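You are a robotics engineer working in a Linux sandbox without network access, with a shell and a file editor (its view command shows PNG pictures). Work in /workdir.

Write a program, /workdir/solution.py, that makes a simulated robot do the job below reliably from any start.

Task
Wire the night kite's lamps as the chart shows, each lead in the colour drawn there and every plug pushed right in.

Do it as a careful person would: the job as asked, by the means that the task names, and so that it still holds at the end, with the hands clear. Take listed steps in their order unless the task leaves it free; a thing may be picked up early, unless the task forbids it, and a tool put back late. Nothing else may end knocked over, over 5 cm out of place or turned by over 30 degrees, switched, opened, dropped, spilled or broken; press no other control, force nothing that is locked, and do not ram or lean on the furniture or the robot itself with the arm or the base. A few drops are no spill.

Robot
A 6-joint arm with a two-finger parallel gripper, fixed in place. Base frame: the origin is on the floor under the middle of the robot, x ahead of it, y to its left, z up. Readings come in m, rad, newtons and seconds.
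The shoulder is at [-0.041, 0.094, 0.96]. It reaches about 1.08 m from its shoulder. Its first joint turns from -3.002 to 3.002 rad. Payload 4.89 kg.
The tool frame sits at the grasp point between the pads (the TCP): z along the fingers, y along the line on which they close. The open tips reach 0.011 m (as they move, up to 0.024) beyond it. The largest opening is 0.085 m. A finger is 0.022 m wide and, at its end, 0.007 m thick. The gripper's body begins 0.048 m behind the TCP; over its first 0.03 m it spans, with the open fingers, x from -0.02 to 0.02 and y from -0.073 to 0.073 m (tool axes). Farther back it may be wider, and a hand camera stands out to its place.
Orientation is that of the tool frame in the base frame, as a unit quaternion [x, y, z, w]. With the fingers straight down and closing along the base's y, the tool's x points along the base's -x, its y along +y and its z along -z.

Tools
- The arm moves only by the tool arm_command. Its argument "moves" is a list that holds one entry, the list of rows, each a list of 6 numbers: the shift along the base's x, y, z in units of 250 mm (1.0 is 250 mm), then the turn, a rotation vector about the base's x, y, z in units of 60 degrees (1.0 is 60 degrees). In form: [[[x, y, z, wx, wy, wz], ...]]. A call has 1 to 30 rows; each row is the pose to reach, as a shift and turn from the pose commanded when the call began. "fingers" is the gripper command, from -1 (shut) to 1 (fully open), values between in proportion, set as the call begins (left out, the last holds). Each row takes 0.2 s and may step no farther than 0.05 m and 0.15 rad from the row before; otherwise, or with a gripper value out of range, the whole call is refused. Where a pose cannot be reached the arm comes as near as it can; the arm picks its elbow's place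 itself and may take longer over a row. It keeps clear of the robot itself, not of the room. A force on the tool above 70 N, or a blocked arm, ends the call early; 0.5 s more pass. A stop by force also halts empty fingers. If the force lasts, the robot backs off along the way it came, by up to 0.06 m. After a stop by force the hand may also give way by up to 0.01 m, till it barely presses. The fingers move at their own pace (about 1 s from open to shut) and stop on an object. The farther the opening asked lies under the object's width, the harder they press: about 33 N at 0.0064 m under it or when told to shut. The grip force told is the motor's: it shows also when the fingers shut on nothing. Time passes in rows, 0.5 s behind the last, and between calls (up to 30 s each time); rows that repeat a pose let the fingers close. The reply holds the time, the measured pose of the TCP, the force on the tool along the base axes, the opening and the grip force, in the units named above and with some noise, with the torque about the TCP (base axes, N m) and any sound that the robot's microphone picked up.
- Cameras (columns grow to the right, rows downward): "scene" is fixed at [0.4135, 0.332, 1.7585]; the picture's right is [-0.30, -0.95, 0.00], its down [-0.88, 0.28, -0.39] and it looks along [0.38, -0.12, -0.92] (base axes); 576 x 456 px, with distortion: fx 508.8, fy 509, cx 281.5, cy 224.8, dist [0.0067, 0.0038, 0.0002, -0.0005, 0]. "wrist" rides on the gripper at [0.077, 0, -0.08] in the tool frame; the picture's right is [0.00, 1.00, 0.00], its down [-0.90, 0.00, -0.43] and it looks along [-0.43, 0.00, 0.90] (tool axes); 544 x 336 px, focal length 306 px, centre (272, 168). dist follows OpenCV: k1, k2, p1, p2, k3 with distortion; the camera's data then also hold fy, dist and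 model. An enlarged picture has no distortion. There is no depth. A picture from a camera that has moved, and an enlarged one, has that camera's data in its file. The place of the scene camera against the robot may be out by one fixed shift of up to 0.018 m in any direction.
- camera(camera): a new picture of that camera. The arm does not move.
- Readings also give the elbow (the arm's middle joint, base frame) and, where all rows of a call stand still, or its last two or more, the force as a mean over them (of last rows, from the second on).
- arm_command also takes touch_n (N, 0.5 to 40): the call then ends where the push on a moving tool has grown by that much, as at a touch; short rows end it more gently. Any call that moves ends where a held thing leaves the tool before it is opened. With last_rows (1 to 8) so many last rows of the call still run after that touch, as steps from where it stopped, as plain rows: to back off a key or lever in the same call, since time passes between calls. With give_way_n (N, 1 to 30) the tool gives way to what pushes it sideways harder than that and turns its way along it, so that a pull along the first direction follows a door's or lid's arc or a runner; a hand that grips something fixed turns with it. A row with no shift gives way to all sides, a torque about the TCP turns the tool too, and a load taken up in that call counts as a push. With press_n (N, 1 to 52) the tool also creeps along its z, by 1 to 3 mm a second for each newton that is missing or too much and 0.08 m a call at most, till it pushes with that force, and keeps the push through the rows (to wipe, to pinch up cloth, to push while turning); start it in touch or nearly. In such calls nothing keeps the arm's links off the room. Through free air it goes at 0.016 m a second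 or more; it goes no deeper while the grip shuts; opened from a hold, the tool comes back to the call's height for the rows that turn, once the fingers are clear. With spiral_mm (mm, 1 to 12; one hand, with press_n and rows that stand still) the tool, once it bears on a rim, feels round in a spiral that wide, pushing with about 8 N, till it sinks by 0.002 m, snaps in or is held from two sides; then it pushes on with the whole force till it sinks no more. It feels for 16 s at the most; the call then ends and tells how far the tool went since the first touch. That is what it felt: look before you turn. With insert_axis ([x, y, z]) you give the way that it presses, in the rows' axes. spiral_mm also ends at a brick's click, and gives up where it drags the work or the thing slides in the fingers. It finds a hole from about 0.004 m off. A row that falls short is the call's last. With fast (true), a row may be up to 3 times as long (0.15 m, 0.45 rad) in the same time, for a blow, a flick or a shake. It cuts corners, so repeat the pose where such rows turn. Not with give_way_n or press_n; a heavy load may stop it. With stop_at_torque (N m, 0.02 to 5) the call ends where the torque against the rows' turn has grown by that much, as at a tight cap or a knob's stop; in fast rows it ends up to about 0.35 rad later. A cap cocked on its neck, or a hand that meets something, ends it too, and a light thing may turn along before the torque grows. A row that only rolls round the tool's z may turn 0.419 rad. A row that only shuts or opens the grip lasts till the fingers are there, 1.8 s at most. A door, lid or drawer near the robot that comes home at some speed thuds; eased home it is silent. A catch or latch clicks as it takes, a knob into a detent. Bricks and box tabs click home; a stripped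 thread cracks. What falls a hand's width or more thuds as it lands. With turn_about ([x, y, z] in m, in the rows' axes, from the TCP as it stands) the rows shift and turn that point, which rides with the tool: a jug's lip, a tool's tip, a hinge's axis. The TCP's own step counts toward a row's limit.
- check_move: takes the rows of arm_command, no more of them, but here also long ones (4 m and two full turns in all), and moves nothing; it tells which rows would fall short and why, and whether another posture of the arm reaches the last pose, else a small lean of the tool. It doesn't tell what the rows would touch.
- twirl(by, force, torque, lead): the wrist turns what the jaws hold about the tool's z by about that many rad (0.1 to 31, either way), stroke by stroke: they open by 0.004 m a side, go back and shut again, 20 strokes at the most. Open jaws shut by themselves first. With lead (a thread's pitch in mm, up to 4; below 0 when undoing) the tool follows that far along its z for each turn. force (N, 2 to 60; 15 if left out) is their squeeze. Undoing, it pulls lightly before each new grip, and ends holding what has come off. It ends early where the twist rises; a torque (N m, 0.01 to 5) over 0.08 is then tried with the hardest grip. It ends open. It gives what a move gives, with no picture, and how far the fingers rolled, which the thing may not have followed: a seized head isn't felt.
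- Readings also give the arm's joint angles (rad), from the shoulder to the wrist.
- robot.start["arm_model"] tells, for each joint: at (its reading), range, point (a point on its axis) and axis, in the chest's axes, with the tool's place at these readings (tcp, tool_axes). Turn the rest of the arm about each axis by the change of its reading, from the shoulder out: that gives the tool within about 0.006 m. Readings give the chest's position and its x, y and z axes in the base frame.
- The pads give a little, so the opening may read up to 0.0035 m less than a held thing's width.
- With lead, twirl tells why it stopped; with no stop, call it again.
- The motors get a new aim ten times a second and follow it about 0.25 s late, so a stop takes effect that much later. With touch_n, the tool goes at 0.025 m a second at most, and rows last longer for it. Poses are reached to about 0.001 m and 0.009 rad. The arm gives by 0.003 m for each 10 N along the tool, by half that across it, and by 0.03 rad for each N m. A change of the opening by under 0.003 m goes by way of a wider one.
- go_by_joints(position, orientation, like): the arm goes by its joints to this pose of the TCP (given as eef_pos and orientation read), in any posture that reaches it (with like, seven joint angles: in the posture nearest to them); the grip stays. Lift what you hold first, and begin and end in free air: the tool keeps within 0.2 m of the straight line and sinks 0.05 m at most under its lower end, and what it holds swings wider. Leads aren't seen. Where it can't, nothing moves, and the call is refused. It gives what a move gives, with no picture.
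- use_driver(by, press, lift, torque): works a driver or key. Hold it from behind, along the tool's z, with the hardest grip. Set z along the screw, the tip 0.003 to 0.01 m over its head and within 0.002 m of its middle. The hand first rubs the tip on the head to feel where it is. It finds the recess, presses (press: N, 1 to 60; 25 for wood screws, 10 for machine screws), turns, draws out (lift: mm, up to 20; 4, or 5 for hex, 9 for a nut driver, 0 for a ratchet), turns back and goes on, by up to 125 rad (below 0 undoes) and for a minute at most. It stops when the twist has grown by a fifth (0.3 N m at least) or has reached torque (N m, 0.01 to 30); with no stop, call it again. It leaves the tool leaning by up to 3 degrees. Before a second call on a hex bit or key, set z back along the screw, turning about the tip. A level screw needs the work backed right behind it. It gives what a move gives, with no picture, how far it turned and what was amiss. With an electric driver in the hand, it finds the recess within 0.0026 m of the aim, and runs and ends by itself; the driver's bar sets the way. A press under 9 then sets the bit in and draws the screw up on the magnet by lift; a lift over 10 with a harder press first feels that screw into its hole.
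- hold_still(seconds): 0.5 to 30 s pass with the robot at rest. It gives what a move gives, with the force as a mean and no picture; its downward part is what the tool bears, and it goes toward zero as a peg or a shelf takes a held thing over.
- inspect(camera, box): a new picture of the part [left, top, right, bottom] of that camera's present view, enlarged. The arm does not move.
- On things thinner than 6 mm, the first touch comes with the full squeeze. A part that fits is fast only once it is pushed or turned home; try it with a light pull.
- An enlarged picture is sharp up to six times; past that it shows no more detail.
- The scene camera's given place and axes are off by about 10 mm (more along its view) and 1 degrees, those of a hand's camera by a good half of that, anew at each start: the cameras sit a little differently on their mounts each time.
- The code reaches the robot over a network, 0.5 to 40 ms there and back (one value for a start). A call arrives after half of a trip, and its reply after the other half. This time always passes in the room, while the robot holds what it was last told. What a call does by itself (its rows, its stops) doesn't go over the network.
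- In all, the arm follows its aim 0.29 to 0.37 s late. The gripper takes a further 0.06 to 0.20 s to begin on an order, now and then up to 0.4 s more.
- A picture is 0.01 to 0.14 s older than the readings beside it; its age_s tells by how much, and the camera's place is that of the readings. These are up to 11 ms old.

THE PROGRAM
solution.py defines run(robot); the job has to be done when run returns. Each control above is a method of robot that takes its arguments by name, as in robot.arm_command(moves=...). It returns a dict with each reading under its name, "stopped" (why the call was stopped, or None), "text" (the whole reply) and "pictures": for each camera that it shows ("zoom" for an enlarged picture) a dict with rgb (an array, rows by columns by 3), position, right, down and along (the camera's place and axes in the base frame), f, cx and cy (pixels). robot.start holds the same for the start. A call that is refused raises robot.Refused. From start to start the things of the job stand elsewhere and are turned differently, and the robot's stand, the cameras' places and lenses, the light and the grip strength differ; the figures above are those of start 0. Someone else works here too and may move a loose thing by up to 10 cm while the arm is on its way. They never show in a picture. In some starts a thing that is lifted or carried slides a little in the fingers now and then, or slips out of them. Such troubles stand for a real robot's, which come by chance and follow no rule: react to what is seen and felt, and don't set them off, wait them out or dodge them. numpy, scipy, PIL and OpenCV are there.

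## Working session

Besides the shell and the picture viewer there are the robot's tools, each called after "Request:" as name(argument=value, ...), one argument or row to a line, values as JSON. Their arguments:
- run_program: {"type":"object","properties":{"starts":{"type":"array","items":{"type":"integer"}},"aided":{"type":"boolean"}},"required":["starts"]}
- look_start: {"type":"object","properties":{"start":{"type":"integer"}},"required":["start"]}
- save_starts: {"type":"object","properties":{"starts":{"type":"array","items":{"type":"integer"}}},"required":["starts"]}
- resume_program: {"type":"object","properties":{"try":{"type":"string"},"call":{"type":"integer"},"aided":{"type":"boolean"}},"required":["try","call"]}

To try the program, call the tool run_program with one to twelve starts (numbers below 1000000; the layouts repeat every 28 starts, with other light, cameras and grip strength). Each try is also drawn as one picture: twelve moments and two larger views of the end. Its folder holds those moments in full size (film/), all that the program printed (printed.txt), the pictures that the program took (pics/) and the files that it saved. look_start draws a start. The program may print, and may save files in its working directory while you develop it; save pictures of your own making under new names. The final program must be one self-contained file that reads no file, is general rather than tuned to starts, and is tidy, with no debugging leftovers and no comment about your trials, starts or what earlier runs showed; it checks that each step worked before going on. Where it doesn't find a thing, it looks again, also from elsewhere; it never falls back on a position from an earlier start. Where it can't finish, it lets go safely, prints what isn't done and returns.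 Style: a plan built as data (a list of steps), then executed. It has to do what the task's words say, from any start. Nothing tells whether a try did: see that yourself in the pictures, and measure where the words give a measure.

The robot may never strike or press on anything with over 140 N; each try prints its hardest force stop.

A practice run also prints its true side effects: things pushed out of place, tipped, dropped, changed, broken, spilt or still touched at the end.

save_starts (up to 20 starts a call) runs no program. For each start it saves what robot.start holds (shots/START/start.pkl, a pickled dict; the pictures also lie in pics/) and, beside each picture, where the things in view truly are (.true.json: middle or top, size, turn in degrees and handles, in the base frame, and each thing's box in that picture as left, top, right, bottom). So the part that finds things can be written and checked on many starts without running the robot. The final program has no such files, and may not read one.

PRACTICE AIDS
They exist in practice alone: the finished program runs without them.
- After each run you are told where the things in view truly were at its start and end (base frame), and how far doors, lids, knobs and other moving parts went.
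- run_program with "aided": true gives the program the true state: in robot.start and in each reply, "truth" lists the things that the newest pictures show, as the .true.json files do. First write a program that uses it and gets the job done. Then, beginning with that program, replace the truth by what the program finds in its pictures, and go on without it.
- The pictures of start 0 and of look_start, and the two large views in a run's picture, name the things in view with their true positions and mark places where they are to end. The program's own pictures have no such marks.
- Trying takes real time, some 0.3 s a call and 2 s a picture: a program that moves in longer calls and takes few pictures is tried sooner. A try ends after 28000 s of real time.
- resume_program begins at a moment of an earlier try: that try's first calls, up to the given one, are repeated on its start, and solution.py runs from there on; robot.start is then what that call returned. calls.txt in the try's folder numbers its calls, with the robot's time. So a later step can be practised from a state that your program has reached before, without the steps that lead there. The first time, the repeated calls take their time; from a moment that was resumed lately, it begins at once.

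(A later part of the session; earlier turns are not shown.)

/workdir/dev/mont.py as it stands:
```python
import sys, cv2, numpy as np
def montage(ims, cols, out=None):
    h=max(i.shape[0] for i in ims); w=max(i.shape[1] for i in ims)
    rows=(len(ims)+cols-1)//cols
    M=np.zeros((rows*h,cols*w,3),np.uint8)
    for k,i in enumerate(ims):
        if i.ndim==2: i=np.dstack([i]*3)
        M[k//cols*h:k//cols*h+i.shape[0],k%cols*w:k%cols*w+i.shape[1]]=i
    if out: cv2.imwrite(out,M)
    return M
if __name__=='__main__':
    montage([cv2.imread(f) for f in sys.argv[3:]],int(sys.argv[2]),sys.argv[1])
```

```bash
cd /workdir && cat parts/40_world.py parts/30_plugs.py
```

```text
# ---------------------------------------------------------------- what stands on the table, as maps of heights

CELL = 0.002
MAP_X, MAP_Y = np.arange(-0.26, 0.56, CELL), np.arange(-0.68, 0.68, CELL)
PLAN = plane_grid(MAP_X, MAP_Y, 0)[..., :2]
SEATED_HEIGHT = BOX_HEIGHT + BODY_HALF
ARCH_HEIGHT, HOOK_HEIGHT, PROUD = 0.11, 0.085, 0.0007
NO_LOAD = np.zeros((0, 3))


def cell_at(x, y):
    return tuple(np.int32((values - marks[0]) / CELL + 0.5).clip(0, len(marks) - 1)
                 for values, marks in ((x, MAP_X), (y, MAP_Y)))


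def distance_to_segment(points, start, end):
    start, way = np.asarray(start)[:2], (np.asarray(end) - start)[:2]
    share = np.clip((points[..., :2] - start) @ way / max(way @ way, 1e-12), 0, 1)
    return np.linalg.norm(points[..., :2] - start - share[..., None] * way, axis=-1)


def kite_heights():
    x, y = PLAN[..., 0], PLAN[..., 1]
    parts = [0.0012 * cv2.fillPoly(np.zeros(x.shape, np.uint8), [np.int32((SAIL - PLAN[0, 0])[:, ::-1] / CELL)], 1)]
    parts += [0.006 * (distance_to_segment(PLAN, SAIL[0], tip) < 0.004) for tip in SAIL[1:]]
    parts += [0.014 * (distance_to_segment(PLAN, *clamp) < 0.0095) for clamp in CLAMPS]
    parts += [BOX_HEIGHT * ((x > x0) & (x < x1) & (y > y0) & (y < y1)) for x0, x1, y0, y1 in BOXES]
    for lamp in LAMPS:
        dome = LAMP_RADIUS ** 2 - flat_distance(PLAN, lamp) ** 2
        parts.append((BOX_HEIGHT + np.sqrt(np.abs(dome))) * (dome > 0))
    return np.max(parts, 0).astype(np.float32)


def grown(heights, cells):
    """The map with all that stands up made wider and higher."""
    return cv2.dilate(heights + cells * CELL * np.float32(heights > 0.002), disc(cells))


class Obstacles:
    """Tells what it costs to put the hand somewhere: nothing in free air, endless in something solid."""

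    def __init__(self, kite, solid, cables, arches, hooks):
        prices, layers = zip((np.inf, np.maximum(solid, 0.0005)), (4, grown(solid, 1)), (2, grown(solid, 2)),
                             (0.7, grown(solid, 5)), (5, cables), (1.5, cv2.dilate(cables, disc(2))),
                             (2, arches), (0.7, cv2.blur(arches, (41, 41)) * 1.3), (3, hooks), (8, 0.8 * hooks))
        self.kite, self.prices, self.layers = kite, np.array(prices), np.stack(layers, -1)
        self.ceiling = self.layers.max(-1)

    def depths(self, points):
        """How deep the points reach into each layer."""
        x, y, z = rot_z(-self.kite.yaw) @ (points.T - self.kite.origin[:, None])
        rows, columns = cell_at(x, y)
        low = np.flatnonzero(z < self.ceiling[rows, columns])
        return (self.layers[rows[low], columns[low]] - z[low, None]).max(0, initial=0)

    def cost(self, pose, opening, load=NO_LOAD):
        """The load is given as offsets from the TCP, along the base's axes."""
        joints = joints_for(*pose)
        if joints is None:
            return np.inf
        wrist = np.array(arm_points(joints)[1:4])[:, None] + JOINT_SHELL
        points = np.vstack([pose[0] + hand_points(round(opening, 3)) @ pose[1].T, pose[0] + load, *wrist])
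        strain = 2 * ramp(joints[2], 0.6, JOINT_LOW[2]) + 2 * ramp(abs(joints[5]), 2.7, JOINT_HIGH[5])
        return self.prices[self.depths(points) > 0].sum() + strain


class World:
    """The kite, the chart, the loose leads as last seen, and the plugs that have been put in."""

    def __init__(self, kite):
        self.kite, self.grid = kite, kite.to_base(plane_grid(MAP_X, MAP_Y, 0))
        self.fittings = kite_heights()
        self.chart = np.zeros_like(self.fittings)
        self.table = np.zeros(self.fittings.shape, bool)
        self.loose = {colour: np.zeros(self.fittings.shape, bool) for colour in COLOURS}
        self.plugged, self.arches, self.trailing = {}, set(), {}

    def cell(self, points):
        local = self.kite.to_kite(points)
        return cell_at(local[..., 0], local[..., 1])

    def seated(self, socket, colour):
        return Plug(colour, self.kite.socket(socket) + BODY_HALF * UP, -UP)

    def other_end(self, socket):
        """The socket in which the other plug of this socket's lead is, or None."""
        return next((ends[ends[0] == socket] for ends in self.arches if socket in ends), None)

    def note_pulled_out(self, socket):
        """The socket is empty again; its plug should be somewhere near."""
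        plug = Plug(self.plugged.pop(socket), self.kite.socket(socket), heading(0))
        self.trailing.pop(socket, None)
        if anchor := self.other_end(socket):
            self.arches -= {(anchor, socket), (socket, anchor)}
            self.trailing[anchor] = plug

    def has_lookalike(self, view, point):
        """Whether a label, a lamp, a clamp or a plug that is in shows at the point, and might pass for a loose plug."""
        lamps = [(*lamp, BOX_HEIGHT + 0.004) for lamp in LAMPS]
        clamps = [(*spot, 0.012) for clamp in CLAMPS for spot in np.linspace(*clamp, 3)]
        fixed = self.kite.to_base(lamps + clamps + [(*SOCKETS[socket], SEATED_HEIGHT) for socket in self.plugged])
        pixel = view.project(point)
        return (np.linalg.norm(view.project(fixed) - pixel, axis=1).min() < 11
                or self.fittings[self.cell(view.on_plane(pixel, self.kite.table + BOX_HEIGHT))] > 0.02)

    def may_trail(self, anchor, plug):
        """Whether a cable from the socket would reach to the plug."""
        return flat_distance(plug.at(-PLUG_HALF), self.kite.socket(anchor)) < LEAD_SPAN[plug.colour] - 0.04

    def may_lie(self, plug):
        """Whether a loose plug could be there: not within the kite's fittings, the chart or a plug that is in."""
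        cell = self.cell(plug.centre)
        return (plug.centre[2] - self.kite.table > max(self.fittings[cell], self.chart[cell]) + 0.003
                and all(flat_distance(plug.centre, self.kite.socket(socket)) > 0.009 for socket in self.plugged))

    def note_table(self, view):
        """Marks the table's bare top; holes in the wood's colour are things that lie on it."""
        wood = view.sample(colour_map(view, "wood"), self.grid) > 0.5
        self.table = cv2.morphologyEx(np.uint8(wood), cv2.MORPH_CLOSE, disc(10)).astype(bool) & (self.chart == 0)

    def edge_distances(self):
        """How far each cell lies within the table's outline."""
        patches = cv2.findContours(np.uint8(self.table), cv2.RETR_EXTERNAL, cv2.CHAIN_APPROX_SIMPLE)[0]
        outline = cv2.convexHull(max(patches, key=cv2.contourArea))
        top = cv2.fillConvexPoly(np.zeros(self.table.shape, np.uint8), outline, 1)
        return cv2.distanceTransform(top, cv2.DIST_L2, 3) * CELL

    def note_leads(self, views):
        """Marks what all the views show lying on the table or the sail."""
        points = self.grid + 0.004 * UP
        seen = np.all([view.sees(points) for view in views], 0)
        ground = (self.table | (self.fittings > 0)) & (cv2.dilate(self.fittings, disc(2)) < 0.01)
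        for colour in COLOURS:
            shows = np.uint8([view.sample(colour_map(view, colour), points) > 0.3 for view in views])
            found = shows[0].astype(bool) & np.all([cv2.dilate(other, disc(2)) for other in shows], 0)
            self.loose[colour] = np.where(seen, found & ground, self.loose[colour])

    def lead_of(self, plug):
        """The cells of the plug's lead, also beyond other leads that cross it."""
        everything = cv2.dilate(np.uint8(sum(self.loose.values()) > 0), disc(2))
        labels = ndimage.label(everything)[0]
        return (labels == labels[self.cell(plug.centre)]) & self.loose[plug.colour]

    def lies_free(self, plug, others):
        """Whether the lead shows unbroken from this plug to another."""
        labels = ndimage.label(self.loose[plug.colour], np.ones((3, 3)))[0]
        own = labels[self.cell(plug.centre)]
        return any(labels[self.cell(other.centre)] == own for other in others if other is not plug)

    def cable_spots(self, colour):
        """Straight pieces of the loose cables of one colour, each given as a plug that might lie there."""
        cells = cv2.erode(np.uint8(self.table | (self.fittings > 0)), disc(4)) * self.loose[colour]
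        labels = ndimage.label(cv2.dilate(cells, disc(3)))[0] * cells
        points, spots = self.grid[(labels > 0) & (np.bincount(labels.ravel())[labels] > 100)], []
        for socket in [socket for socket, plugged in self.plugged.items() if plugged == colour]:
            reach = LEAD_SPAN[colour] * (1 if socket in self.trailing else 0.43)
            points = points[flat_distance(points, self.kite.socket(socket)) > reach]
        for point in points:
            piece = points[flat_distance(points, point) < 0.014]
            if len(piece) > 12 and all(flat_distance(point, spot.centre) > 0.009 for spot in spots):
                spreads, ways = np.linalg.eigh(np.cov(piece[:, :2].T))
                if spreads[0] < 0.0025 ** 2 and spreads[1] > 0.0065 ** 2:
                    spots.append(Plug(colour, piece.mean(0) + PLUG_RADIUS * UP, np.r_[ways[:, 1], 0]))
        return spots

    def forget(self, colour, cells):
        self.loose[colour] &= ~cells

    def obstacles(self, target=None, also_plugged=(), left_out=None):
        """The target plug is no obstacle to the hand that goes for it."""
        loose = np.uint8(sum(self.loose.values()) > 0)
        if target is not None:
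            loose[distance_to_segment(self.grid, target.at(-0.022), target.at(0.018)) < 0.0105] = 0
        solid = np.max([self.fittings, self.chart, 0.0135 * cv2.morphologyEx(loose, cv2.MORPH_OPEN, disc(2))], 0)
        apart = np.full(solid.shape, np.inf)
        for socket in {*self.plugged, *also_plugged} - {left_out}:
            apart = np.minimum(apart, flat_distance(PLAN, SOCKETS[socket]))
        solid = np.maximum(solid, (SEATED_HEIGHT + BODY_HALF) * (apart < 0.007) + 0.015 * (apart < 0.004))
        hooks = HOOK_HEIGHT * (apart < 0.012)
        return Obstacles(self.kite, *np.float32([solid, 0.0045 * loose, self.cables_aloft(), hooks]))

    def cables_aloft(self):
        """About how high the cables of the plugs that are in may stand."""
        heights = np.zeros_like(self.fittings)
        for socket, plug in self.trailing.items():
            near = distance_to_segment(self.grid, self.kite.socket(socket), plug.centre) < 0.02
            heights[near] = HOOK_HEIGHT * ramp(flat_distance(self.grid[near], plug.centre), 0.06, 0.16)
        for ends in self.arches:
            heights[distance_to_segment(PLAN, *(SOCKETS[end] for end in ends)) < 0.025] = ARCH_HEIGHT
        return heights


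# ---------------------------------------------------------------- leads and their plugs

PLUG_RADIUS, BODY_HALF, PLUG_HALF, CABLE_RADIUS = 0.0065, 0.013, 0.023, 0.0018
COLOURS = ("red", "yellow", "white", "green")
LEAD_SPAN = {"red": 0.237, "yellow": 0.25, "white": 0.265, "green": 0.217}
FREE, SURE = 20.0, 50000.0
LYING_FLAT = (FREE, FREE, SURE, FREE, SURE)
WOOD = np.array([160.0, 121.0, 74.0])


@dataclass
class Plug:
    """The middle of a plug's body and the direction in which its pin points."""
    colour: str
    centre: np.ndarray
    axis: np.ndarray
    match: float = 1.0

    def at(self, distance):
        return self.centre + distance * self.axis

    def normal(self, above=UP):
        """The direction square to the plug that is nearest to above."""
        above = above if abs(above @ self.axis) < 0.95 else np.roll(above, 1)
        return unit(above - (above @ self.axis) * self.axis)

    def in_frame(self, pose):
        return Plug(self.colour, (self.centre - pose[0]) @ pose[1], self.axis @ pose[1], self.match)

    def placed(self, pose):
        return Plug(self.colour, pose[0] + pose[1] @ self.centre, pose[1] @ self.axis, self.match)


def white_balance(view):
    """Gains that give the table's wood its usual colour."""
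    rgb = view.rgb.reshape(-1, 3).astype(float)
    wood = rgb[(rgb[:, 0] > 1.15 * rgb[:, 1]) & (rgb[:, 1] > 1.3 * rgb[:, 2]) & (rgb[:, 2] > 30)]
    return WOOD / np.median(wood, 0) if len(wood) > 2000 else np.ones(3)


def colour_map(view, colour):
    """For each pixel, from 0 to 1, how much it looks like a lead of that colour, or like wood."""
    if not view.cache:
        r, g, b = np.moveaxis(cv2.GaussianBlur(view.rgb.astype(np.float32), (0, 0), 0.6) * view.gains, 2, 0)
        total, least, most = r + g + b + 12, np.minimum(np.minimum(r, g), b), np.maximum(np.maximum(r, g), b)
        maps = {"red": ramp((r - g) / total, 0.19, 0.34),
                "yellow": ramp((np.minimum(r, g) - b) / total, 0.175, 0.26),
                "white": ramp((most - least) / total, 0.17, 0.08) * ramp(least, 65, 115),
                "green": ramp((g - np.maximum(r, b)) / total, 0.01, 0.15),
                "wood": ramp((r - b) / total, 0.1, 0.16) * ramp((g - b) / total, 0.04, 0.08)}
        view.cache = {name: (values * (1 - view.hidden)).astype(np.float32) for name, values in maps.items()}
    return view.cache[colour]


def probes():
    """Places along and across a plug (mm) where its colour should and should not show, with weights."""
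    groups = [(0.7, [(s, r) for s in (-11, -6, 0, 6, 11) for r in (-4.5, 0, 4.5)]),
              (0.3, [(s, 0) for s in (-16, -19, -22, -25, -28, -31)]),
              (-0.55, [(s, r) for s in (-11, -6, 0, 6, 11) for r in (-9, 9)]),
              (-0.2, [(s, r) for s in (-19, -23, -28) for r in (-6.5, 6.5)]),
              (-0.25, [(16, -5), (16, 5), (20, -5), (20, 5), (26, 0), (29, 0), (32, 0)])]
    return np.array([(s / 1000, r / 1000, weight / len(places)) for weight, places in groups for s, r in places]).T


PROBE_ALONG, PROBE_ACROSS, PROBE_WEIGHT = probes()


def plug_match(view, colour, centres, axes):
    """How well each of many plug poses agrees with the view: about 1 at best."""
    across = np.cross(axes, centres - view.position)
    across /= np.linalg.norm(across, axis=1, keepdims=True) + 1e-9
    points = centres[:, None] + PROBE_ALONG[:, None] * axes[:, None] + PROBE_ACROSS[:, None] * across[:, None]
    return view.sample(colour_map(view, colour), points) @ PROBE_WEIGHT


def coverage(view, rays, plug, swell):
    """How much of each ray's pixel the plug's coloured parts cover."""
    to_plug = plug.centre - view.position
    cosine = rays @ plug.axis
    sine = np.sqrt(np.maximum(1 - cosine ** 2, 1e-4))
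    aside = np.abs(rays @ np.cross(plug.axis, to_plug)) / sine
    along = (cosine * (rays @ to_plug) - plug.axis @ to_plug) / sine ** 2
    soft = max(0.00025, 0.8 * np.linalg.norm(to_plug) / view.focal[0])
    parts = [(0.0, BODY_HALF, PLUG_RADIUS, 1.0), (-0.0155, 0.0025, 0.0039, 1.0), (-0.0205, 0.0025, 0.0031, 1.0),
             (-0.026, 0.004, CABLE_RADIUS, 1.0), (0.0175, 0.005, 0.0026, 0.6 * (plug.colour == "white"))]
    free = 1.0
    for middle, half, radius, strength in parts:
        end = (half - np.abs(along - middle)) * sine + np.abs(cosine) * np.sqrt(np.maximum(radius ** 2 - aside ** 2, 0))
        free = np.minimum(free, 1 - strength * expit((radius + swell - aside) / soft) * expit((end + swell) / soft))
    return 1 - free


def patch_round(view, plug):
    """Rays round a plug that no finger or other lead blocks, and how much of the plug's colour each one meets."""
    along, across = np.meshgrid(np.linspace(-0.029, 0.024, 54), np.linspace(-0.012, 0.012, 33))
    side = unit(np.cross(plug.axis, plug.centre - view.position))
    points = plug.centre + along[..., None] * plug.axis + across[..., None] * side
    shows = {colour: view.sample(colour_map(view, colour), points) for colour in COLOURS}
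    keep = view.sees(points) & (sum(shows[other] for other in COLOURS if other not in (plug.colour, "white")) < 0.3)
    rays = points[keep] - view.position
    return rays / np.linalg.norm(rays, axis=1, keepdims=True), shows[plug.colour][keep]


def fit_plug(views, guess, sureness, above=UP):
    """Fits the plug's outline to the views.

    Sureness weighs the guess: its shift along, sideways and upwards, then its swing sideways and upwards.
    """
    normal = guess.normal(above)
    frame = np.array([guess.axis, np.cross(normal, guess.axis), normal])

    def trial(v):
        return Plug(guess.colour, guess.centre + v[:3] @ frame, unit(guess.axis + v[3:5] @ frame[1:] / PLUG_HALF))

    def drawn(v):
        return np.concatenate([coverage(view, rays, trial(v), v[5]) for view, (rays, _) in zip(views, patches)])

    def misfit(v):
        return np.r_[drawn(v) - seen, v * [*sureness, 2000]]

    values = np.zeros(6)
    for _ in range(2):
        patches = [patch_round(view, trial(values)) for view in views]
        seen = np.concatenate([shown for _, shown in patches])
        values = least_squares(misfit, values, x_scale=0.001, max_nfev=15, xtol=1e-3).x
    plug, model = trial(values), drawn(values)
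    plug.match = np.minimum(model, seen).sum() / max(np.maximum(model, seen).sum(), 400)
    return plug


def blobs(view, colour, grid):
    """The points of a level millimetre grid at which something as thick as a plug shows."""
    shown = view.sample(colour_map(view, colour), grid)
    smooth = cv2.GaussianBlur(shown, (0, 0), 4.5)
    peak = smooth - cv2.GaussianBlur(shown, (0, 0), 15)
    return list(grid[(smooth > 0.45) & (peak > 0.27) & (peak == cv2.dilate(peak, np.ones((15, 15))))])


def search_plug(views, colour, blob, rises=(0.0,), tilts=(0.0,)):
    """The best of many plug poses on the first view's line of sight to the blob."""
    sight = blob - views[0].position
    spots = [blob + sight * rise / sight[2] for rise in rises]
    yaws = np.radians(np.arange(0, 360, 10))
    axes = [heading(yaw) * np.cos(tilt) + UP * np.sin(tilt) for yaw in yaws for tilt in tilts]
    centres = np.array([spot + shift * axis for spot in spots for axis in axes for shift in (-0.003, 0.0015, 0.006)])
    axes = np.tile(np.repeat(axes, 3, 0), (len(spots), 1))
    match = np.mean([plug_match(view, colour, centres, axes) for view in views], 0)
    best = match.argmax()
    return Plug(colour, centres[best], axes[best], match[best])


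def distinct(plugs, least=0.6):
    """The plugs that fit well, each only once."""
    kept = []
    for plug in sorted(plugs, key=lambda plug: -plug.match):
        if plug.match > least and all(np.linalg.norm(plug.centre - other.centre) > 0.011 for other in kept):
            kept.append(plug)
    return kept


def lies_among(plug, others, distance):
    return any(flat_distance(plug.centre, other.centre) < distance for other in others)


def foot_height(view, socket):
    """How far over the socket the lower edge of a plug's body shows, and how clearly."""
    step = 0.0002
    rises, sides = np.arange(-0.004, 0.016, step), bearing(view.position - socket) + np.linspace(-0.9, 0.9, 19)
    points = socket + rises[:, None, None] * UP + PLUG_RADIUS * np.array([heading(side) for side in sides])
    if not view.sees(points).all():
        return 0.0, 0.0
    light = np.log(view.sample(view.rgb.astype(np.float32), points).max(2) + 12)
    edge = np.quantile(ndimage.gaussian_filter1d(light, 1.5, axis=0, order=1), 0.3, axis=1) * 5
    best = edge.argmax()
    return rises[best], edge[best] - np.abs(edge[best + 8:best + 30]).max(initial=0)
```

```bash
cd /workdir && cat dev/tiles.py dev/lib.py dev/build.sh dev/debug.py; sed -n 225,262p runs/031_start147/calls.txt | cut -c1-220
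```

```text
import sys,glob,os,cv2,numpy as np
sys.path.insert(0,'/workdir/dev')
from mont import montage
# tiles.py RUN w<call> p<call> f<film idx> : for runs without debug wrapper
run=sys.argv[1]
ns=[int(l.split()[0]) for l in open(f'/workdir/runs/{run}/calls.txt') if l.split()[-1] in('inspect','camera')]
fs=sorted(glob.glob(f'/workdir/runs/{run}/pics/*.png'),key=lambda f:int(os.path.basename(f).split('_')[0]))[2:]
pic=lambda n:cv2.imread(fs[ns.index(n)])
ims=[]
for a in sys.argv[2:]:
    n=int(a[1:])
    if a[0]=='w': ps=[pic(k) for k in range(n-3,n+1)]; im=np.vstack([np.hstack(ps[:2]),np.hstack(ps[2:])])
    elif a[0]=='p': im=pic(n)
    else: im=cv2.imread(glob.glob(f'/workdir/runs/{run}/film/{n:02d}_*')[0])
    im=cv2.resize(im,(680,420),interpolation=cv2.INTER_AREA); cv2.putText(im,a,(4,16),0,.55,(255,0,255),2); ims.append(im)
montage(ims,2,'/workdir/v/a.png')
import glob,pickle,json,sys,time
sys.path.insert(0,'/workdir/dev')
from mont import montage
src=''.join(open(f).read() for f in sorted(glob.glob('/workdir/parts/*.py')))
open('/tmp/_parts.py','w').write(src)
exec(compile(src,'/tmp/_parts.py','exec'))
np.set_printoptions(precision=4,suppress=True,linewidth=150)
STARTS=(0,9,11,15,16,23,25)
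def load(s):
    d=pickle.load(open(f'/workdir/runs/012_start{s}/data.pkl','rb'))
    e=Eyes.__new__(Eyes); e.mount_error=d['mount']; e.gains=np.ones(3); e.gains=white_balance(e.view(Shot(**d['cal'][0])))
    return d,e,Kite(*d['kite'])
def truth(s):
    t=json.load(open(f'/workdir/shots/{s%28}/pics/000_scene.true.json'))
    return t['things']

def draw_plug(im,v,p,col=(255,0,255),k=1):
    side=unit(np.cross(p.axis,p.centre-v.position))
    pts=[p.at(s)+r*side for s,r in [(.013,.0065),(-.013,.0065),(-.013,-.0065),(.013,-.0065),(.013,0),(.023,0),(.013,0)]]
    cv2.polylines(im,[np.int32(((v.project(np.array(pts))+.5)*k-.5)*16)],True,col,1,cv2.LINE_AA,4)
def load13(s):
    d=pickle.load(open(f'/workdir/runs/013_start{s}/data.pkl','rb'))
    e=Eyes.__new__(Eyes); e.mount_error=d['mount']; e.gains=np.ones(3); e.gains=white_balance(e.view(Shot(**d['cal'][0])))
    return d,e,Kite(*d['kite'])
import gzip,os,re
_d=open('/workdir/dev/debug.py').read(); exec(_d[_d.index('def _rich'):_d.index('VIEWS = []')])
def state(run,n=None,tag=''):
    fs=[f for f in sorted(glob.glob(f'/workdir/runs/{run}/state_*{tag}.pk')) if n is None or int(f.split('_')[-2])<=n]
    return _rich(pickle.load(gzip.open(fs[-1])))
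class Run:
    """views of a run's pictures, by call number"""
    def __init__(s,run):
        s.run=run; st=state(run); s.e=Eyes.__new__(Eyes); s.e.mount_error,s.e.gains=st['mount'],st['gains']; s.kite=st['worker']['world'].kite
        s.log=open(f'/workdir/runs/{run}/log.txt').read(); s.meta={}
        f=f'/workdir/runs/{run}/shots.pk'
        if os.path.exists(f): s.meta=pickle.load(open(f,'rb'))
        else:
            f=sorted(glob.glob(f'/workdir/runs/{run}/grip_*'))[0]; v=_rich(pickle.load(gzip.open(f)))[0]; p=s.pic(int(f[-6:-3]))
            s.off=v.tool[0]-(np.array(p['position'])-camera_axes(p)@CAMERA_AXES.T@CAMERA_AT)
    def pic(s,n):
        ns=[int(l.split()[0]) for l in open(f'/workdir/runs/{s.run}/calls.txt') if l.split()[-1] in('inspect','camera')]
        fs=sorted(glob.glob(f'/workdir/runs/{s.run}/pics/*.png'),key=lambda f:int(os.path.basename(f).split('_')[0]))[2:]; assert len(fs)==len(ns),(len(fs),len(ns))
        f=fs[ns.index(n)]; p=json.load(open(f[:-3]+'json')); p['rgb']=cv2.imread(f)[...,::-1]; return p
    def view(s,n,opening=.021):
        p=s.pic(n)
        if s.meta: return s.e.view(Shot(p,*s.meta[n]))
        return s.e.view(Shot(p,np.array(p['position'])-camera_axes(p)@CAMERA_AXES.T@CAMERA_AT+s.off,opening))
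def wide(R,n):
    ps=[R.pic(k) for k in range(n-3,n+1)]
    return R.e.view(Shot({**ps[0],'rgb':np.vstack([np.hstack([p['rgb'] for p in r]) for r in (ps[:2],ps[2:])])},*R.meta[n-3]))
#!/bin/bash
# build.sh            -> final;   build.sh dev ["OPT.update(...)"] -> with debug wrapper
cd /workdir; cat parts/*.py > solution.py
if [ "$1" = dev ]; then python3 - "$2" <<'P'
import sys
open('solution.py','a').write(open('dev/debug.py').read().replace('#OPT#',sys.argv[1]))
P
fi
python3 -m py_compile solution.py && wc -l solution.py


# ======== DEV ONLY
import pickle, time, traceback, gzip, os
np.set_printoptions(precision=4, suppress=True, linewidth=170)
OPT = dict(snaps=True, give_up=14, resume=None, offset=None, grips=True, hang=0)
#OPT#
_L = open("log.txt", "w"); _T0 = time.time()
def log(*a): print(*a, file=_L, flush=True)
def mm(v): return "[" + " ".join(f"{1000 * x:.1f}" for x in np.atleast_1d(v)) + "]"
class GiveUp(BaseException): pass
class _Spy:
    def __init__(s, r): s.r, s.start, s.n, s.truth, s.t, s.np, s.W, s.Refused, s.troubles, s.busy = r, r.start, 0, [], 0, 0, None, r.Refused, 0, 0
    def __getattr__(s, name):
        f = getattr(s.r, name)
        if not callable(f): return f
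        def g(**k):
            t = time.time(); s.n += 1; out = f(**k); s.busy += time.time() - t
            if out.get("pictures"):
                s.np += 1; s.truth = out.get("truth") or []
                if isinstance(s.truth, dict): s.truth = s.truth.get("things", [])
            if "time" in out: s.t = out["time"]
            if name == "arm_command" and (out.get("heard") or out["stopped"] or "press_n" in k) and not (out.get("heard") == "snap" and "changed by as much" in str(out["stopped"])):
                st = str(out["stopped"]); st = st[11:17] + " touch" if "changed by as much" in st else st[:90]
                log(f"      #{s.n} heard={out.get('heard')} {st} F={out['contact_force']} w={out['gripper_width']}", out.get("the tool went since the first touch") if "press_n" in k else "")
            return out
        return g
    def true(s, plug):
        c = [np.array(t["centre"]) for t in s.truth if t["name"] == plug.colour + " plug"]
        c = min(c, key=lambda p: np.linalg.norm(p - plug.centre), default=None)
        return "err " + mm(plug.centre - c) if c is not None and np.linalg.norm(c - plug.centre) < 0.03 else "err ?"
    def snap(s, tag, wide=False):
        if not OPT["snaps"]: return
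        sc = s.scene; v = View(sc, sc["position"], camera_axes(sc)); k = s.W.world.kite
        p = v.project(k.to_base([0.02, 0, 0.03])); h = v.focal[0] * (0.42 if wide else 0.25) / v.depth(k.origin)
        box = [max(p[0] - 1.26 * h, 0), max(p[1] - h, 0), min(p[0] + 1.26 * h, v.size[0]), min(p[1] + h, v.size[1])]
        im = s.inspect(camera="scene", box=[int(b) for b in box])["pictures"]["zoom"]["rgb"]
        cv2.imwrite(f"snap_{s.n:03d}_{tag}.jpg", im[..., ::-1])
def _plain(x):
    if isinstance(x, (list, tuple, set)): return type(x)(_plain(y) for y in x)
    if type(x) is dict: return {k: _plain(v) for k, v in x.items()}
    if callable(x): return None
    if isinstance(x, View): return {"@": "View", **vars(x), "cache": {}}
    if isinstance(x, World): return {"@": "World", **{k: _plain(v) for k, v in vars(x).items() if k not in ("grid", "fittings")}}
    if isinstance(x, (Plug, Kite, Grasp, Chart)): return {"@": type(x).__name__, **_plain(vars(x))}
    return x
def _rich(x):
    if isinstance(x, (list, tuple, set)): return type(x)(_rich(y) for y in x)
    if type(x) is dict:
        d = {k: _rich(v) for k, v in x.items() if k != "@"}
        if "@" not in x: return d
        c = globals()[x["@"]]; o = World(d["kite"]) if c is World else c.__new__(c); o.__dict__.update(d); return o
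    return x
VIEWS = []
def dump(W, tag, extra=None):
    st = {k: v for k, v in vars(W).items() if k not in ("robot", "arm", "eyes")}
    with gzip.open(f"state_{W.robot.n:03d}_{tag}.pk", "wb", 1) as f:
        pickle.dump(_plain(dict(worker=st, aim=W.arm.aim, pose=W.arm.pose, opening=W.arm.opening, mount=W.eyes.mount_error, gains=W.eyes.gains, extra=extra, truth=W.robot.truth)), f)
def _pl(W, p): return f"{p.colour} {mm(W.world.kite.to_kite(p.centre))} az{np.degrees(bearing(p.axis)):.0f} el{np.degrees(np.arcsin(p.axis[2])):.0f} m{p.match:.2f}"
def _gr(g):
    h = g.held
    return f"phi{np.degrees(np.arctan2(h.axis[0], h.axis[2])):.0f} yaw{np.degrees(bearing(-g.pose[1][:, 0])):.0f} open{g.opening * 1000:.0f} cost{g.cost:.1f}"
def _wrap(name, before=None, after=None):
    f = getattr(Worker, name)
    def g(W, *a, **k):
        R = W.robot; R.W = W
        if before:
            r = before(W, *a, **k)
            if r is not None: log(f"#{R.n} t{R.t:.0f} r{time.time() - _T0:.0f} {name}", r)
        try: out = f(W, *a, **k)
        except Trouble as e:
            if not getattr(e, "told", 0):
                e.told = 1; log(f"!! #{R.n} {name}: {e}"); R.troubles += 1
                if W.world: dump(W, "trouble", dict(args=a, views=VIEWS[-3:])); R.snap("trouble", True)
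            raise
        except Exception as e:
            if not getattr(e, "told", 0):
                e.told = 1; log("!! Error", traceback.format_exc()[-1500:]); R.troubles += 1; dump(W, "trouble", dict(args=a, views=VIEWS[-3:]))
            raise
        if after:
            r = after(W, out, *a, **k)
            if r: log(f"   #{R.n} {name} ->", r)
        return out
    setattr(Worker, name, g)
_look = Eyes.look
def _look2(s, *a): v = _look(s, *a); VIEWS.append(v); del VIEWS[:-3]; return v
Eyes.look = _look2
_shoot = Eyes.shoot; META = {}
def _shoot2(s, *a): o = _shoot(s, *a); META[s.robot.n] = (o.tcp, o.opening); pickle.dump(META, open("shots.pk", "wb")); return o
Eyes.shoot = _shoot2
_cl = choose_layout
def choose_layout(*a):
    L = _cl(*a); log("   layout", L and f"{L.first} yaw{np.degrees(L.yaw):.0f} way{np.degrees(bearing(L.trailing.axis)):.0f} cost{L.cost:.1f}"); return L
def _wire(W, *a):
    if W.robot.troubles >= OPT["give_up"]: raise GiveUp
    if a[0] in OPT.get("cable", ()): OPT["cable"].remove(a[0]); W.mishaps[a[0]] = 2
    dump(W, "wire"); return a
def _grip(W, socket, yaw):
    if OPT["grips"]:
        p = W.held.placed(W.arm.pose); v = W.eyes.look(p.centre, 0.065); e = W.robot.true(p)
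        with gzip.open(f"grip_{W.robot.n:03d}.pk", "wb", 1) as f: pickle.dump(_plain((v, W.held, W.robot.truth, W.world.seated(socket, ""))), f)
        log(f"   #{W.robot.n} in hand {e}")
    if OPT["offset"] is not None:
        o = OPT["offset"][len(W.world.plugged) % len(OPT["offset"])]; log("   offset", o)
        W.held.centre = W.held.centre + np.array(o) / 1000 @ W.arm.aim[1]
def _stand(W, o, s):
    return None if o is None else f"{s} rise {o * 1000:.1f} {W.robot.true(W.world.seated(s, W.world.plugged[s]))}"
def _others(W, near):
    W.robot.camera(camera="scene"); R = W.robot
    c = [np.array(t["centre"]) for t in R.truth if t["name"] == near.colour + " plug"]
    return min(c, key=lambda p: np.linalg.norm(p - near.centre), default=np.zeros(3))
def _hang(W, o, goal, *a, **k):
    if len(k.get("load", ())) and OPT.get("hang", 1):
        out = []
        for dt in (1.0, 0.5):
            W.robot.hold_still(seconds=dt); pose = W.arm.pose; h = W.held.placed(pose); tip = h.centre + hanging_tip(W.held, pose[1]) + PLUG_HALF * UP
            lean = bearing((tip - h.centre)); out.append(mm((_others(W, Plug(h.colour, tip, UP)) - tip) @ rot_z(lean)))
        return f"hang {h.colour} el{np.degrees(np.arcsin(h.axis[2])):.0f} " + " ".join(out)
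_wrap("travel", None, _hang)
def _landed(W, o, *a):
    p = list(W.world.trailing.values())[-1]; R = W.robot
    c = min([np.array(t["centre"]) for t in R.truth if t["name"] == p.colour + " plug"], key=lambda c: np.linalg.norm(c - p.centre), default=np.zeros(3))
    return "landed " + mm((c - p.centre) @ rot_z(bearing(p.axis)))
_wrap("plug_first_end", None, _landed); _wrap("find_trailing")
_wrap("wire", _wire)
_wrap("check"); _wrap("check_all", lambda W: dump(W, "check") or "all"); _wrap("search")
_wrap("find_kite", None, lambda W, o: f"{mm(W.world.kite.origin)} mount {mm(W.eyes.mount_error)}")
_wrap("study_chart")
_wrap("survey", None, lambda W, o, *a: " ".join(p.colour[0] + mm(W.world.kite.to_kite(p.centre)[:2]) for p in o) or "nothing")
_wrap("look_closely", None, lambda W, o, r, *a: f"{_pl(W, o)} {W.robot.true(o)} moved along {mm((o.centre - r.centre) @ r.axis)} aside {mm(np.cross(r.axis, o.centre - r.centre)[2])} daz{np.degrees(wrap(bearing(o.axis) - bearing(r.axis))):.0f}")
_wrap("pick", None, lambda W, o, p, g: f"{_gr(g)} w{W.arm.opening} grip{W.arm.reading['grip_force']}")
RISES = []
_sfh = Scout.seat_from_here
def _sfh2(W, s):
    n = W.robot.n; r = _sfh(W, s)
    if W.robot.n > n: RISES.append(f"{W.robot.n}@{np.degrees(bearing(camera_place(W.arm.pose) - W.world.kite.socket(s))):.0f}:" + ("-" if r is None else f"{r * 1000:.1f}"))
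    return r
Scout.seat_from_here = _sfh2
def _seen(): o = " ".join(RISES); RISES.clear(); return " | " + o
_wrap("look_at_seat", None, lambda W, o, s: (_stand(W, o, s) or s + " unseen") + _seen())
_wrap("grasp_standing", lambda W, *a: a)
_wrap("push_home", _grip, lambda W, o, s, y: f"{s} yaw{np.degrees(y):.0f} off {mm(W.held.placed(W.arm.pose).centre - W.world.seated(s, '').centre)}")
_wrap("let_go", None, lambda W, o, *a: W.robot.snap("letgo"))
_wrap("recover", lambda W: f"held={bool(W.held)} anchor={W.anchor} w={W.arm.opening}")
_wrap("pick_cable", lambda W, c: c, lambda W, o, c: f"w{W.arm.opening} z{W.arm.pose[0][2]}"); _wrap("take_lead_back", lambda W, s: "unplug " + s); _wrap("mend", lambda W, s, r: f"{s} {r * 1000:.1f}"); _wrap("put_aside", lambda W: ""); _wrap("put_back", lambda W: "")
for _n in ("hoist", "lay", "plug_second_end", "take_loose_lead", "park"): _wrap(_n)
_run = run
def run(robot):
    spy = _Spy(robot)
    spy.scene = robot.start["pictures"]["scene"] if not OPT["resume"] else spy.camera(camera="scene")["pictures"]["scene"]
    try:
        if OPT["resume"]:
            st = _rich(pickle.load(gzip.open(OPT["resume"])))
            spy.start = spy.hold_still(seconds=0.5); W = spy.W = Worker(spy); W.__dict__.update(st["worker"]); W.eyes.mount_error, W.eyes.gains = st["mount"], st["gains"]
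            execute(make_plan(W, [("red", "POWER", "BATTERY"), ("white", "B", "right IN"), ("yellow", "C", "nose IN"), ("white", "A", "left IN"), ("green", "right OUT", "right tip IN"), ("green", "left OUT", "left tip IN")]), W)
        else: _run(spy)
    except GiveUp: print("gave up")
    except Exception: log(traceback.format_exc()); print(traceback.format_exc()[-400:])
    spy.snap("end")
    log("END real", round(time.time() - _T0), "in calls", round(spy.busy), "sim", spy.t, "plugged", len(spy.W.world.plugged), "troubles", spy.troubles)
225 666.1 s inspect
226 669.4 s arm_command
227 669.4 s inspect
228 673.2 s arm_command
229 673.2 s inspect
230 673.2 s inspect
231 673.2 s inspect
232 673.2 s inspect
233 679.5 s arm_command
234 679.5 s inspect
235 685.0 s arm_command
236 685.0 s inspect
237 690.9 s arm_command
238 690.9 s inspect
239 692.4 s arm_command
240 695.1 s arm_command
241 699.1 s arm_command
242 699.1 s inspect
243 699.1 s inspect
244 699.1 s inspect
245 699.1 s inspect
246 705.8 s arm_command
247 705.8 s inspect
248 710.5 s arm_command
249 710.5 s inspect
250 712.7 s arm_command
251 715.4 s arm_command
252 719.4 s arm_command
253 719.4 s inspect
254 719.4 s inspect
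255 719.4 s inspect
256 719.5 s inspect
257 727.1 s arm_command
258 727.1 s inspect
259 732.5 s arm_command
260 732.5 s inspect
261 734.7 s arm_command
262 736.8 s arm_command
```

```bash
cd /workdir && python dev/tiles.py 031_start147 w232 p234 p236 p238 w245 p247 p249 p258
```

```text
(no output)
```

View /workdir/v/a.png

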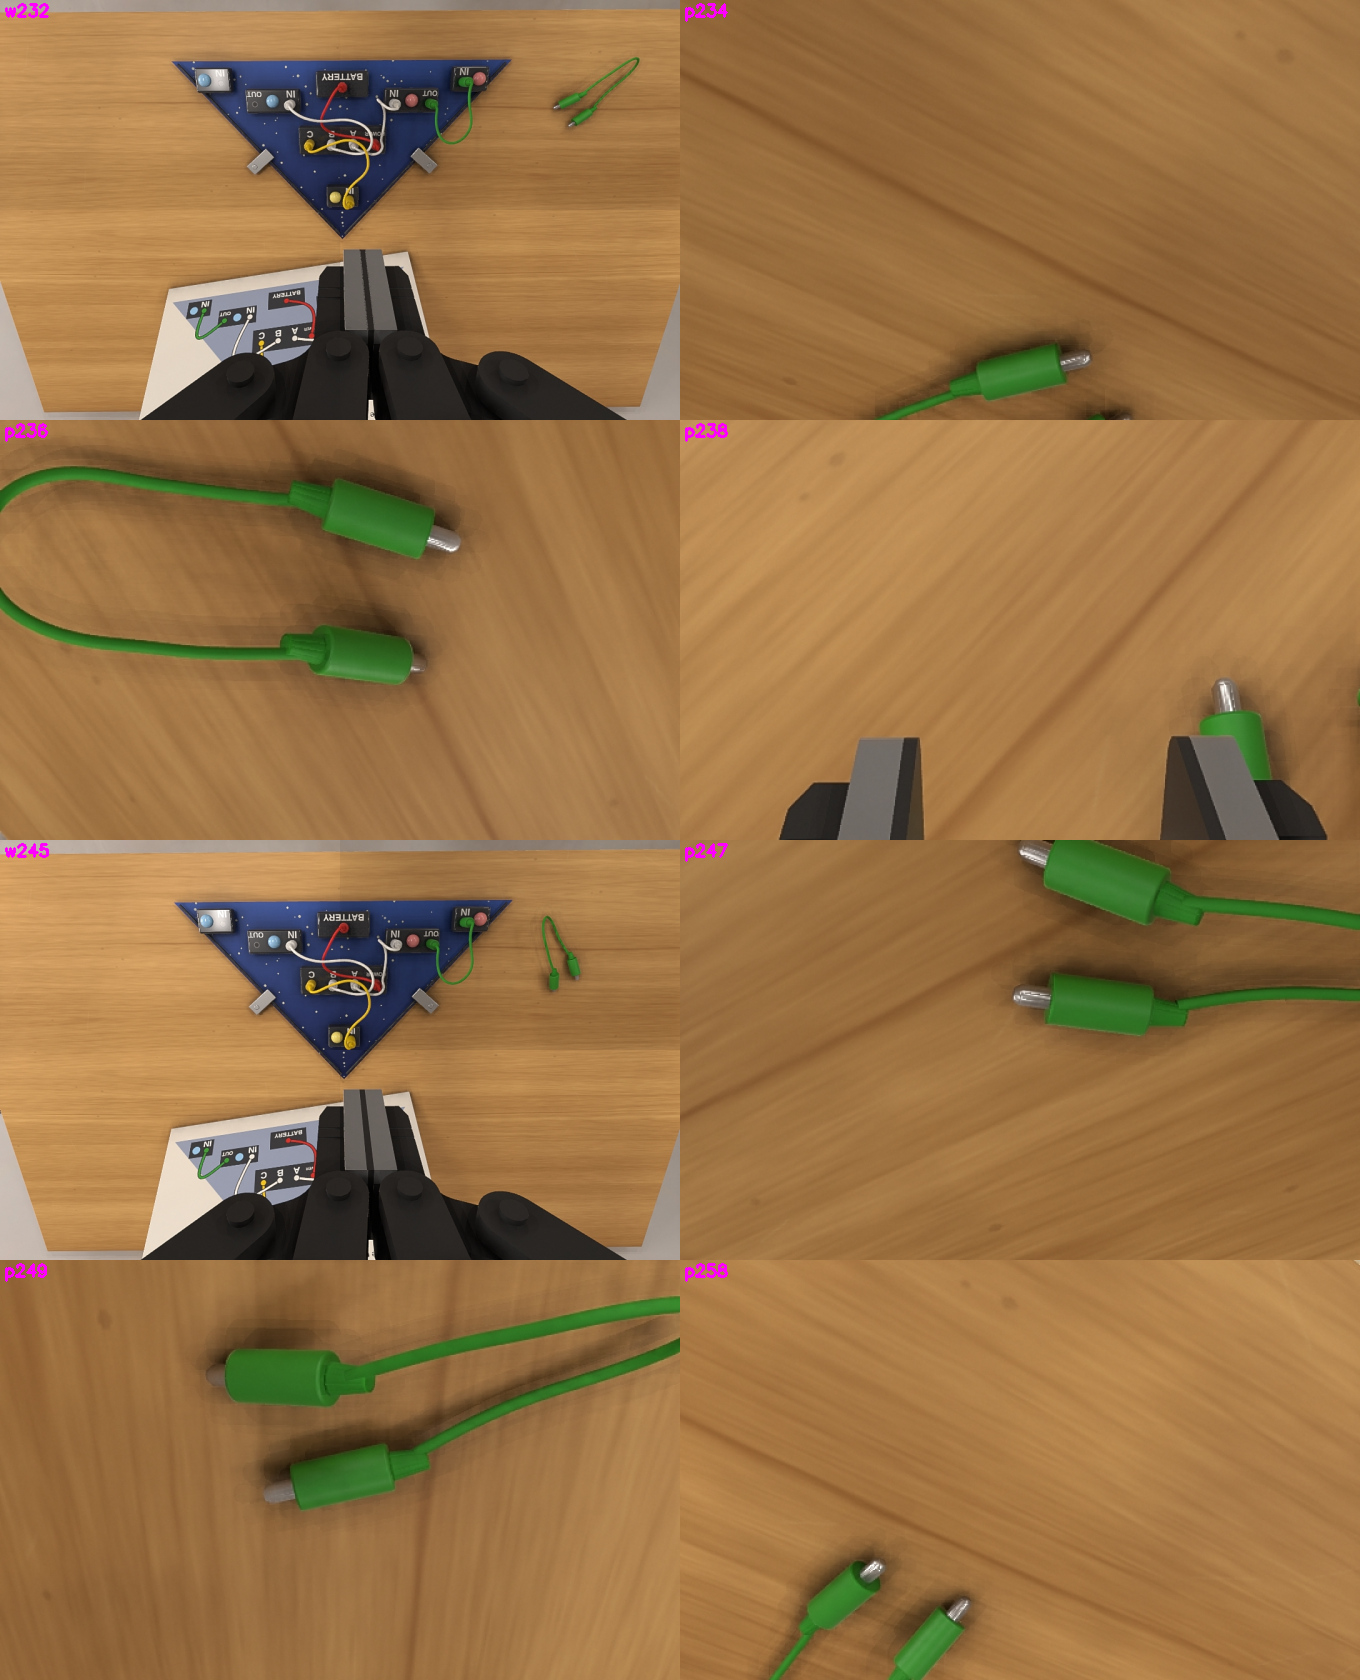

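```bash
cd /workdir && cat > /tmp/t.py <<'E'
import sys,glob,os,cv2,numpy as np
sys.path.insert(0,'/workdir/dev')
from mont import montage
run='031_start147'
L=[l.split() for l in open(f'/workdir/runs/{run}/calls.txt')]
ns=[int(l[0]) for l in L if l[-1] in('inspect','camera')]
T={int(l[0]):float(l[1]) for l in L if l[0].isdigit()}
fs=sorted(glob.glob(f'/workdir/runs/{run}/pics/*.png'),key=lambda f:int(os.path.basename(f).split('_')[0]))[2:]
pic=lambda n:cv2.imread(fs[ns.index(n)])
ends=[n for n in ns if all(k in ns for k in range(n-3,n+1)) and n+1 not in ns]
print(ends)
ims=[]
for n in ends:
    ps=[pic(k) for k in range(n-3,n+1)]; im=np.vstack([np.hstack(ps[:2]),np.hstack(ps[2:])])
    h,w=im.shape[:2]
    im=im[:int(h*.55),int(w*.66):]
    im=cv2.resize(im,(272,272)); cv2.putText(im,f'{n} t{T[n]:.0f}',(4,16),0,.5,(255,0,255),2); ims.append(im)
montage(ims,5,'/workdir/v/a.png')
E
python /tmp/t.py
```

```text
[22, 60, 99, 137, 156, 194, 232, 245, 256, 309, 322, 333, 344, 355, 366, 377, 389, 403]
```

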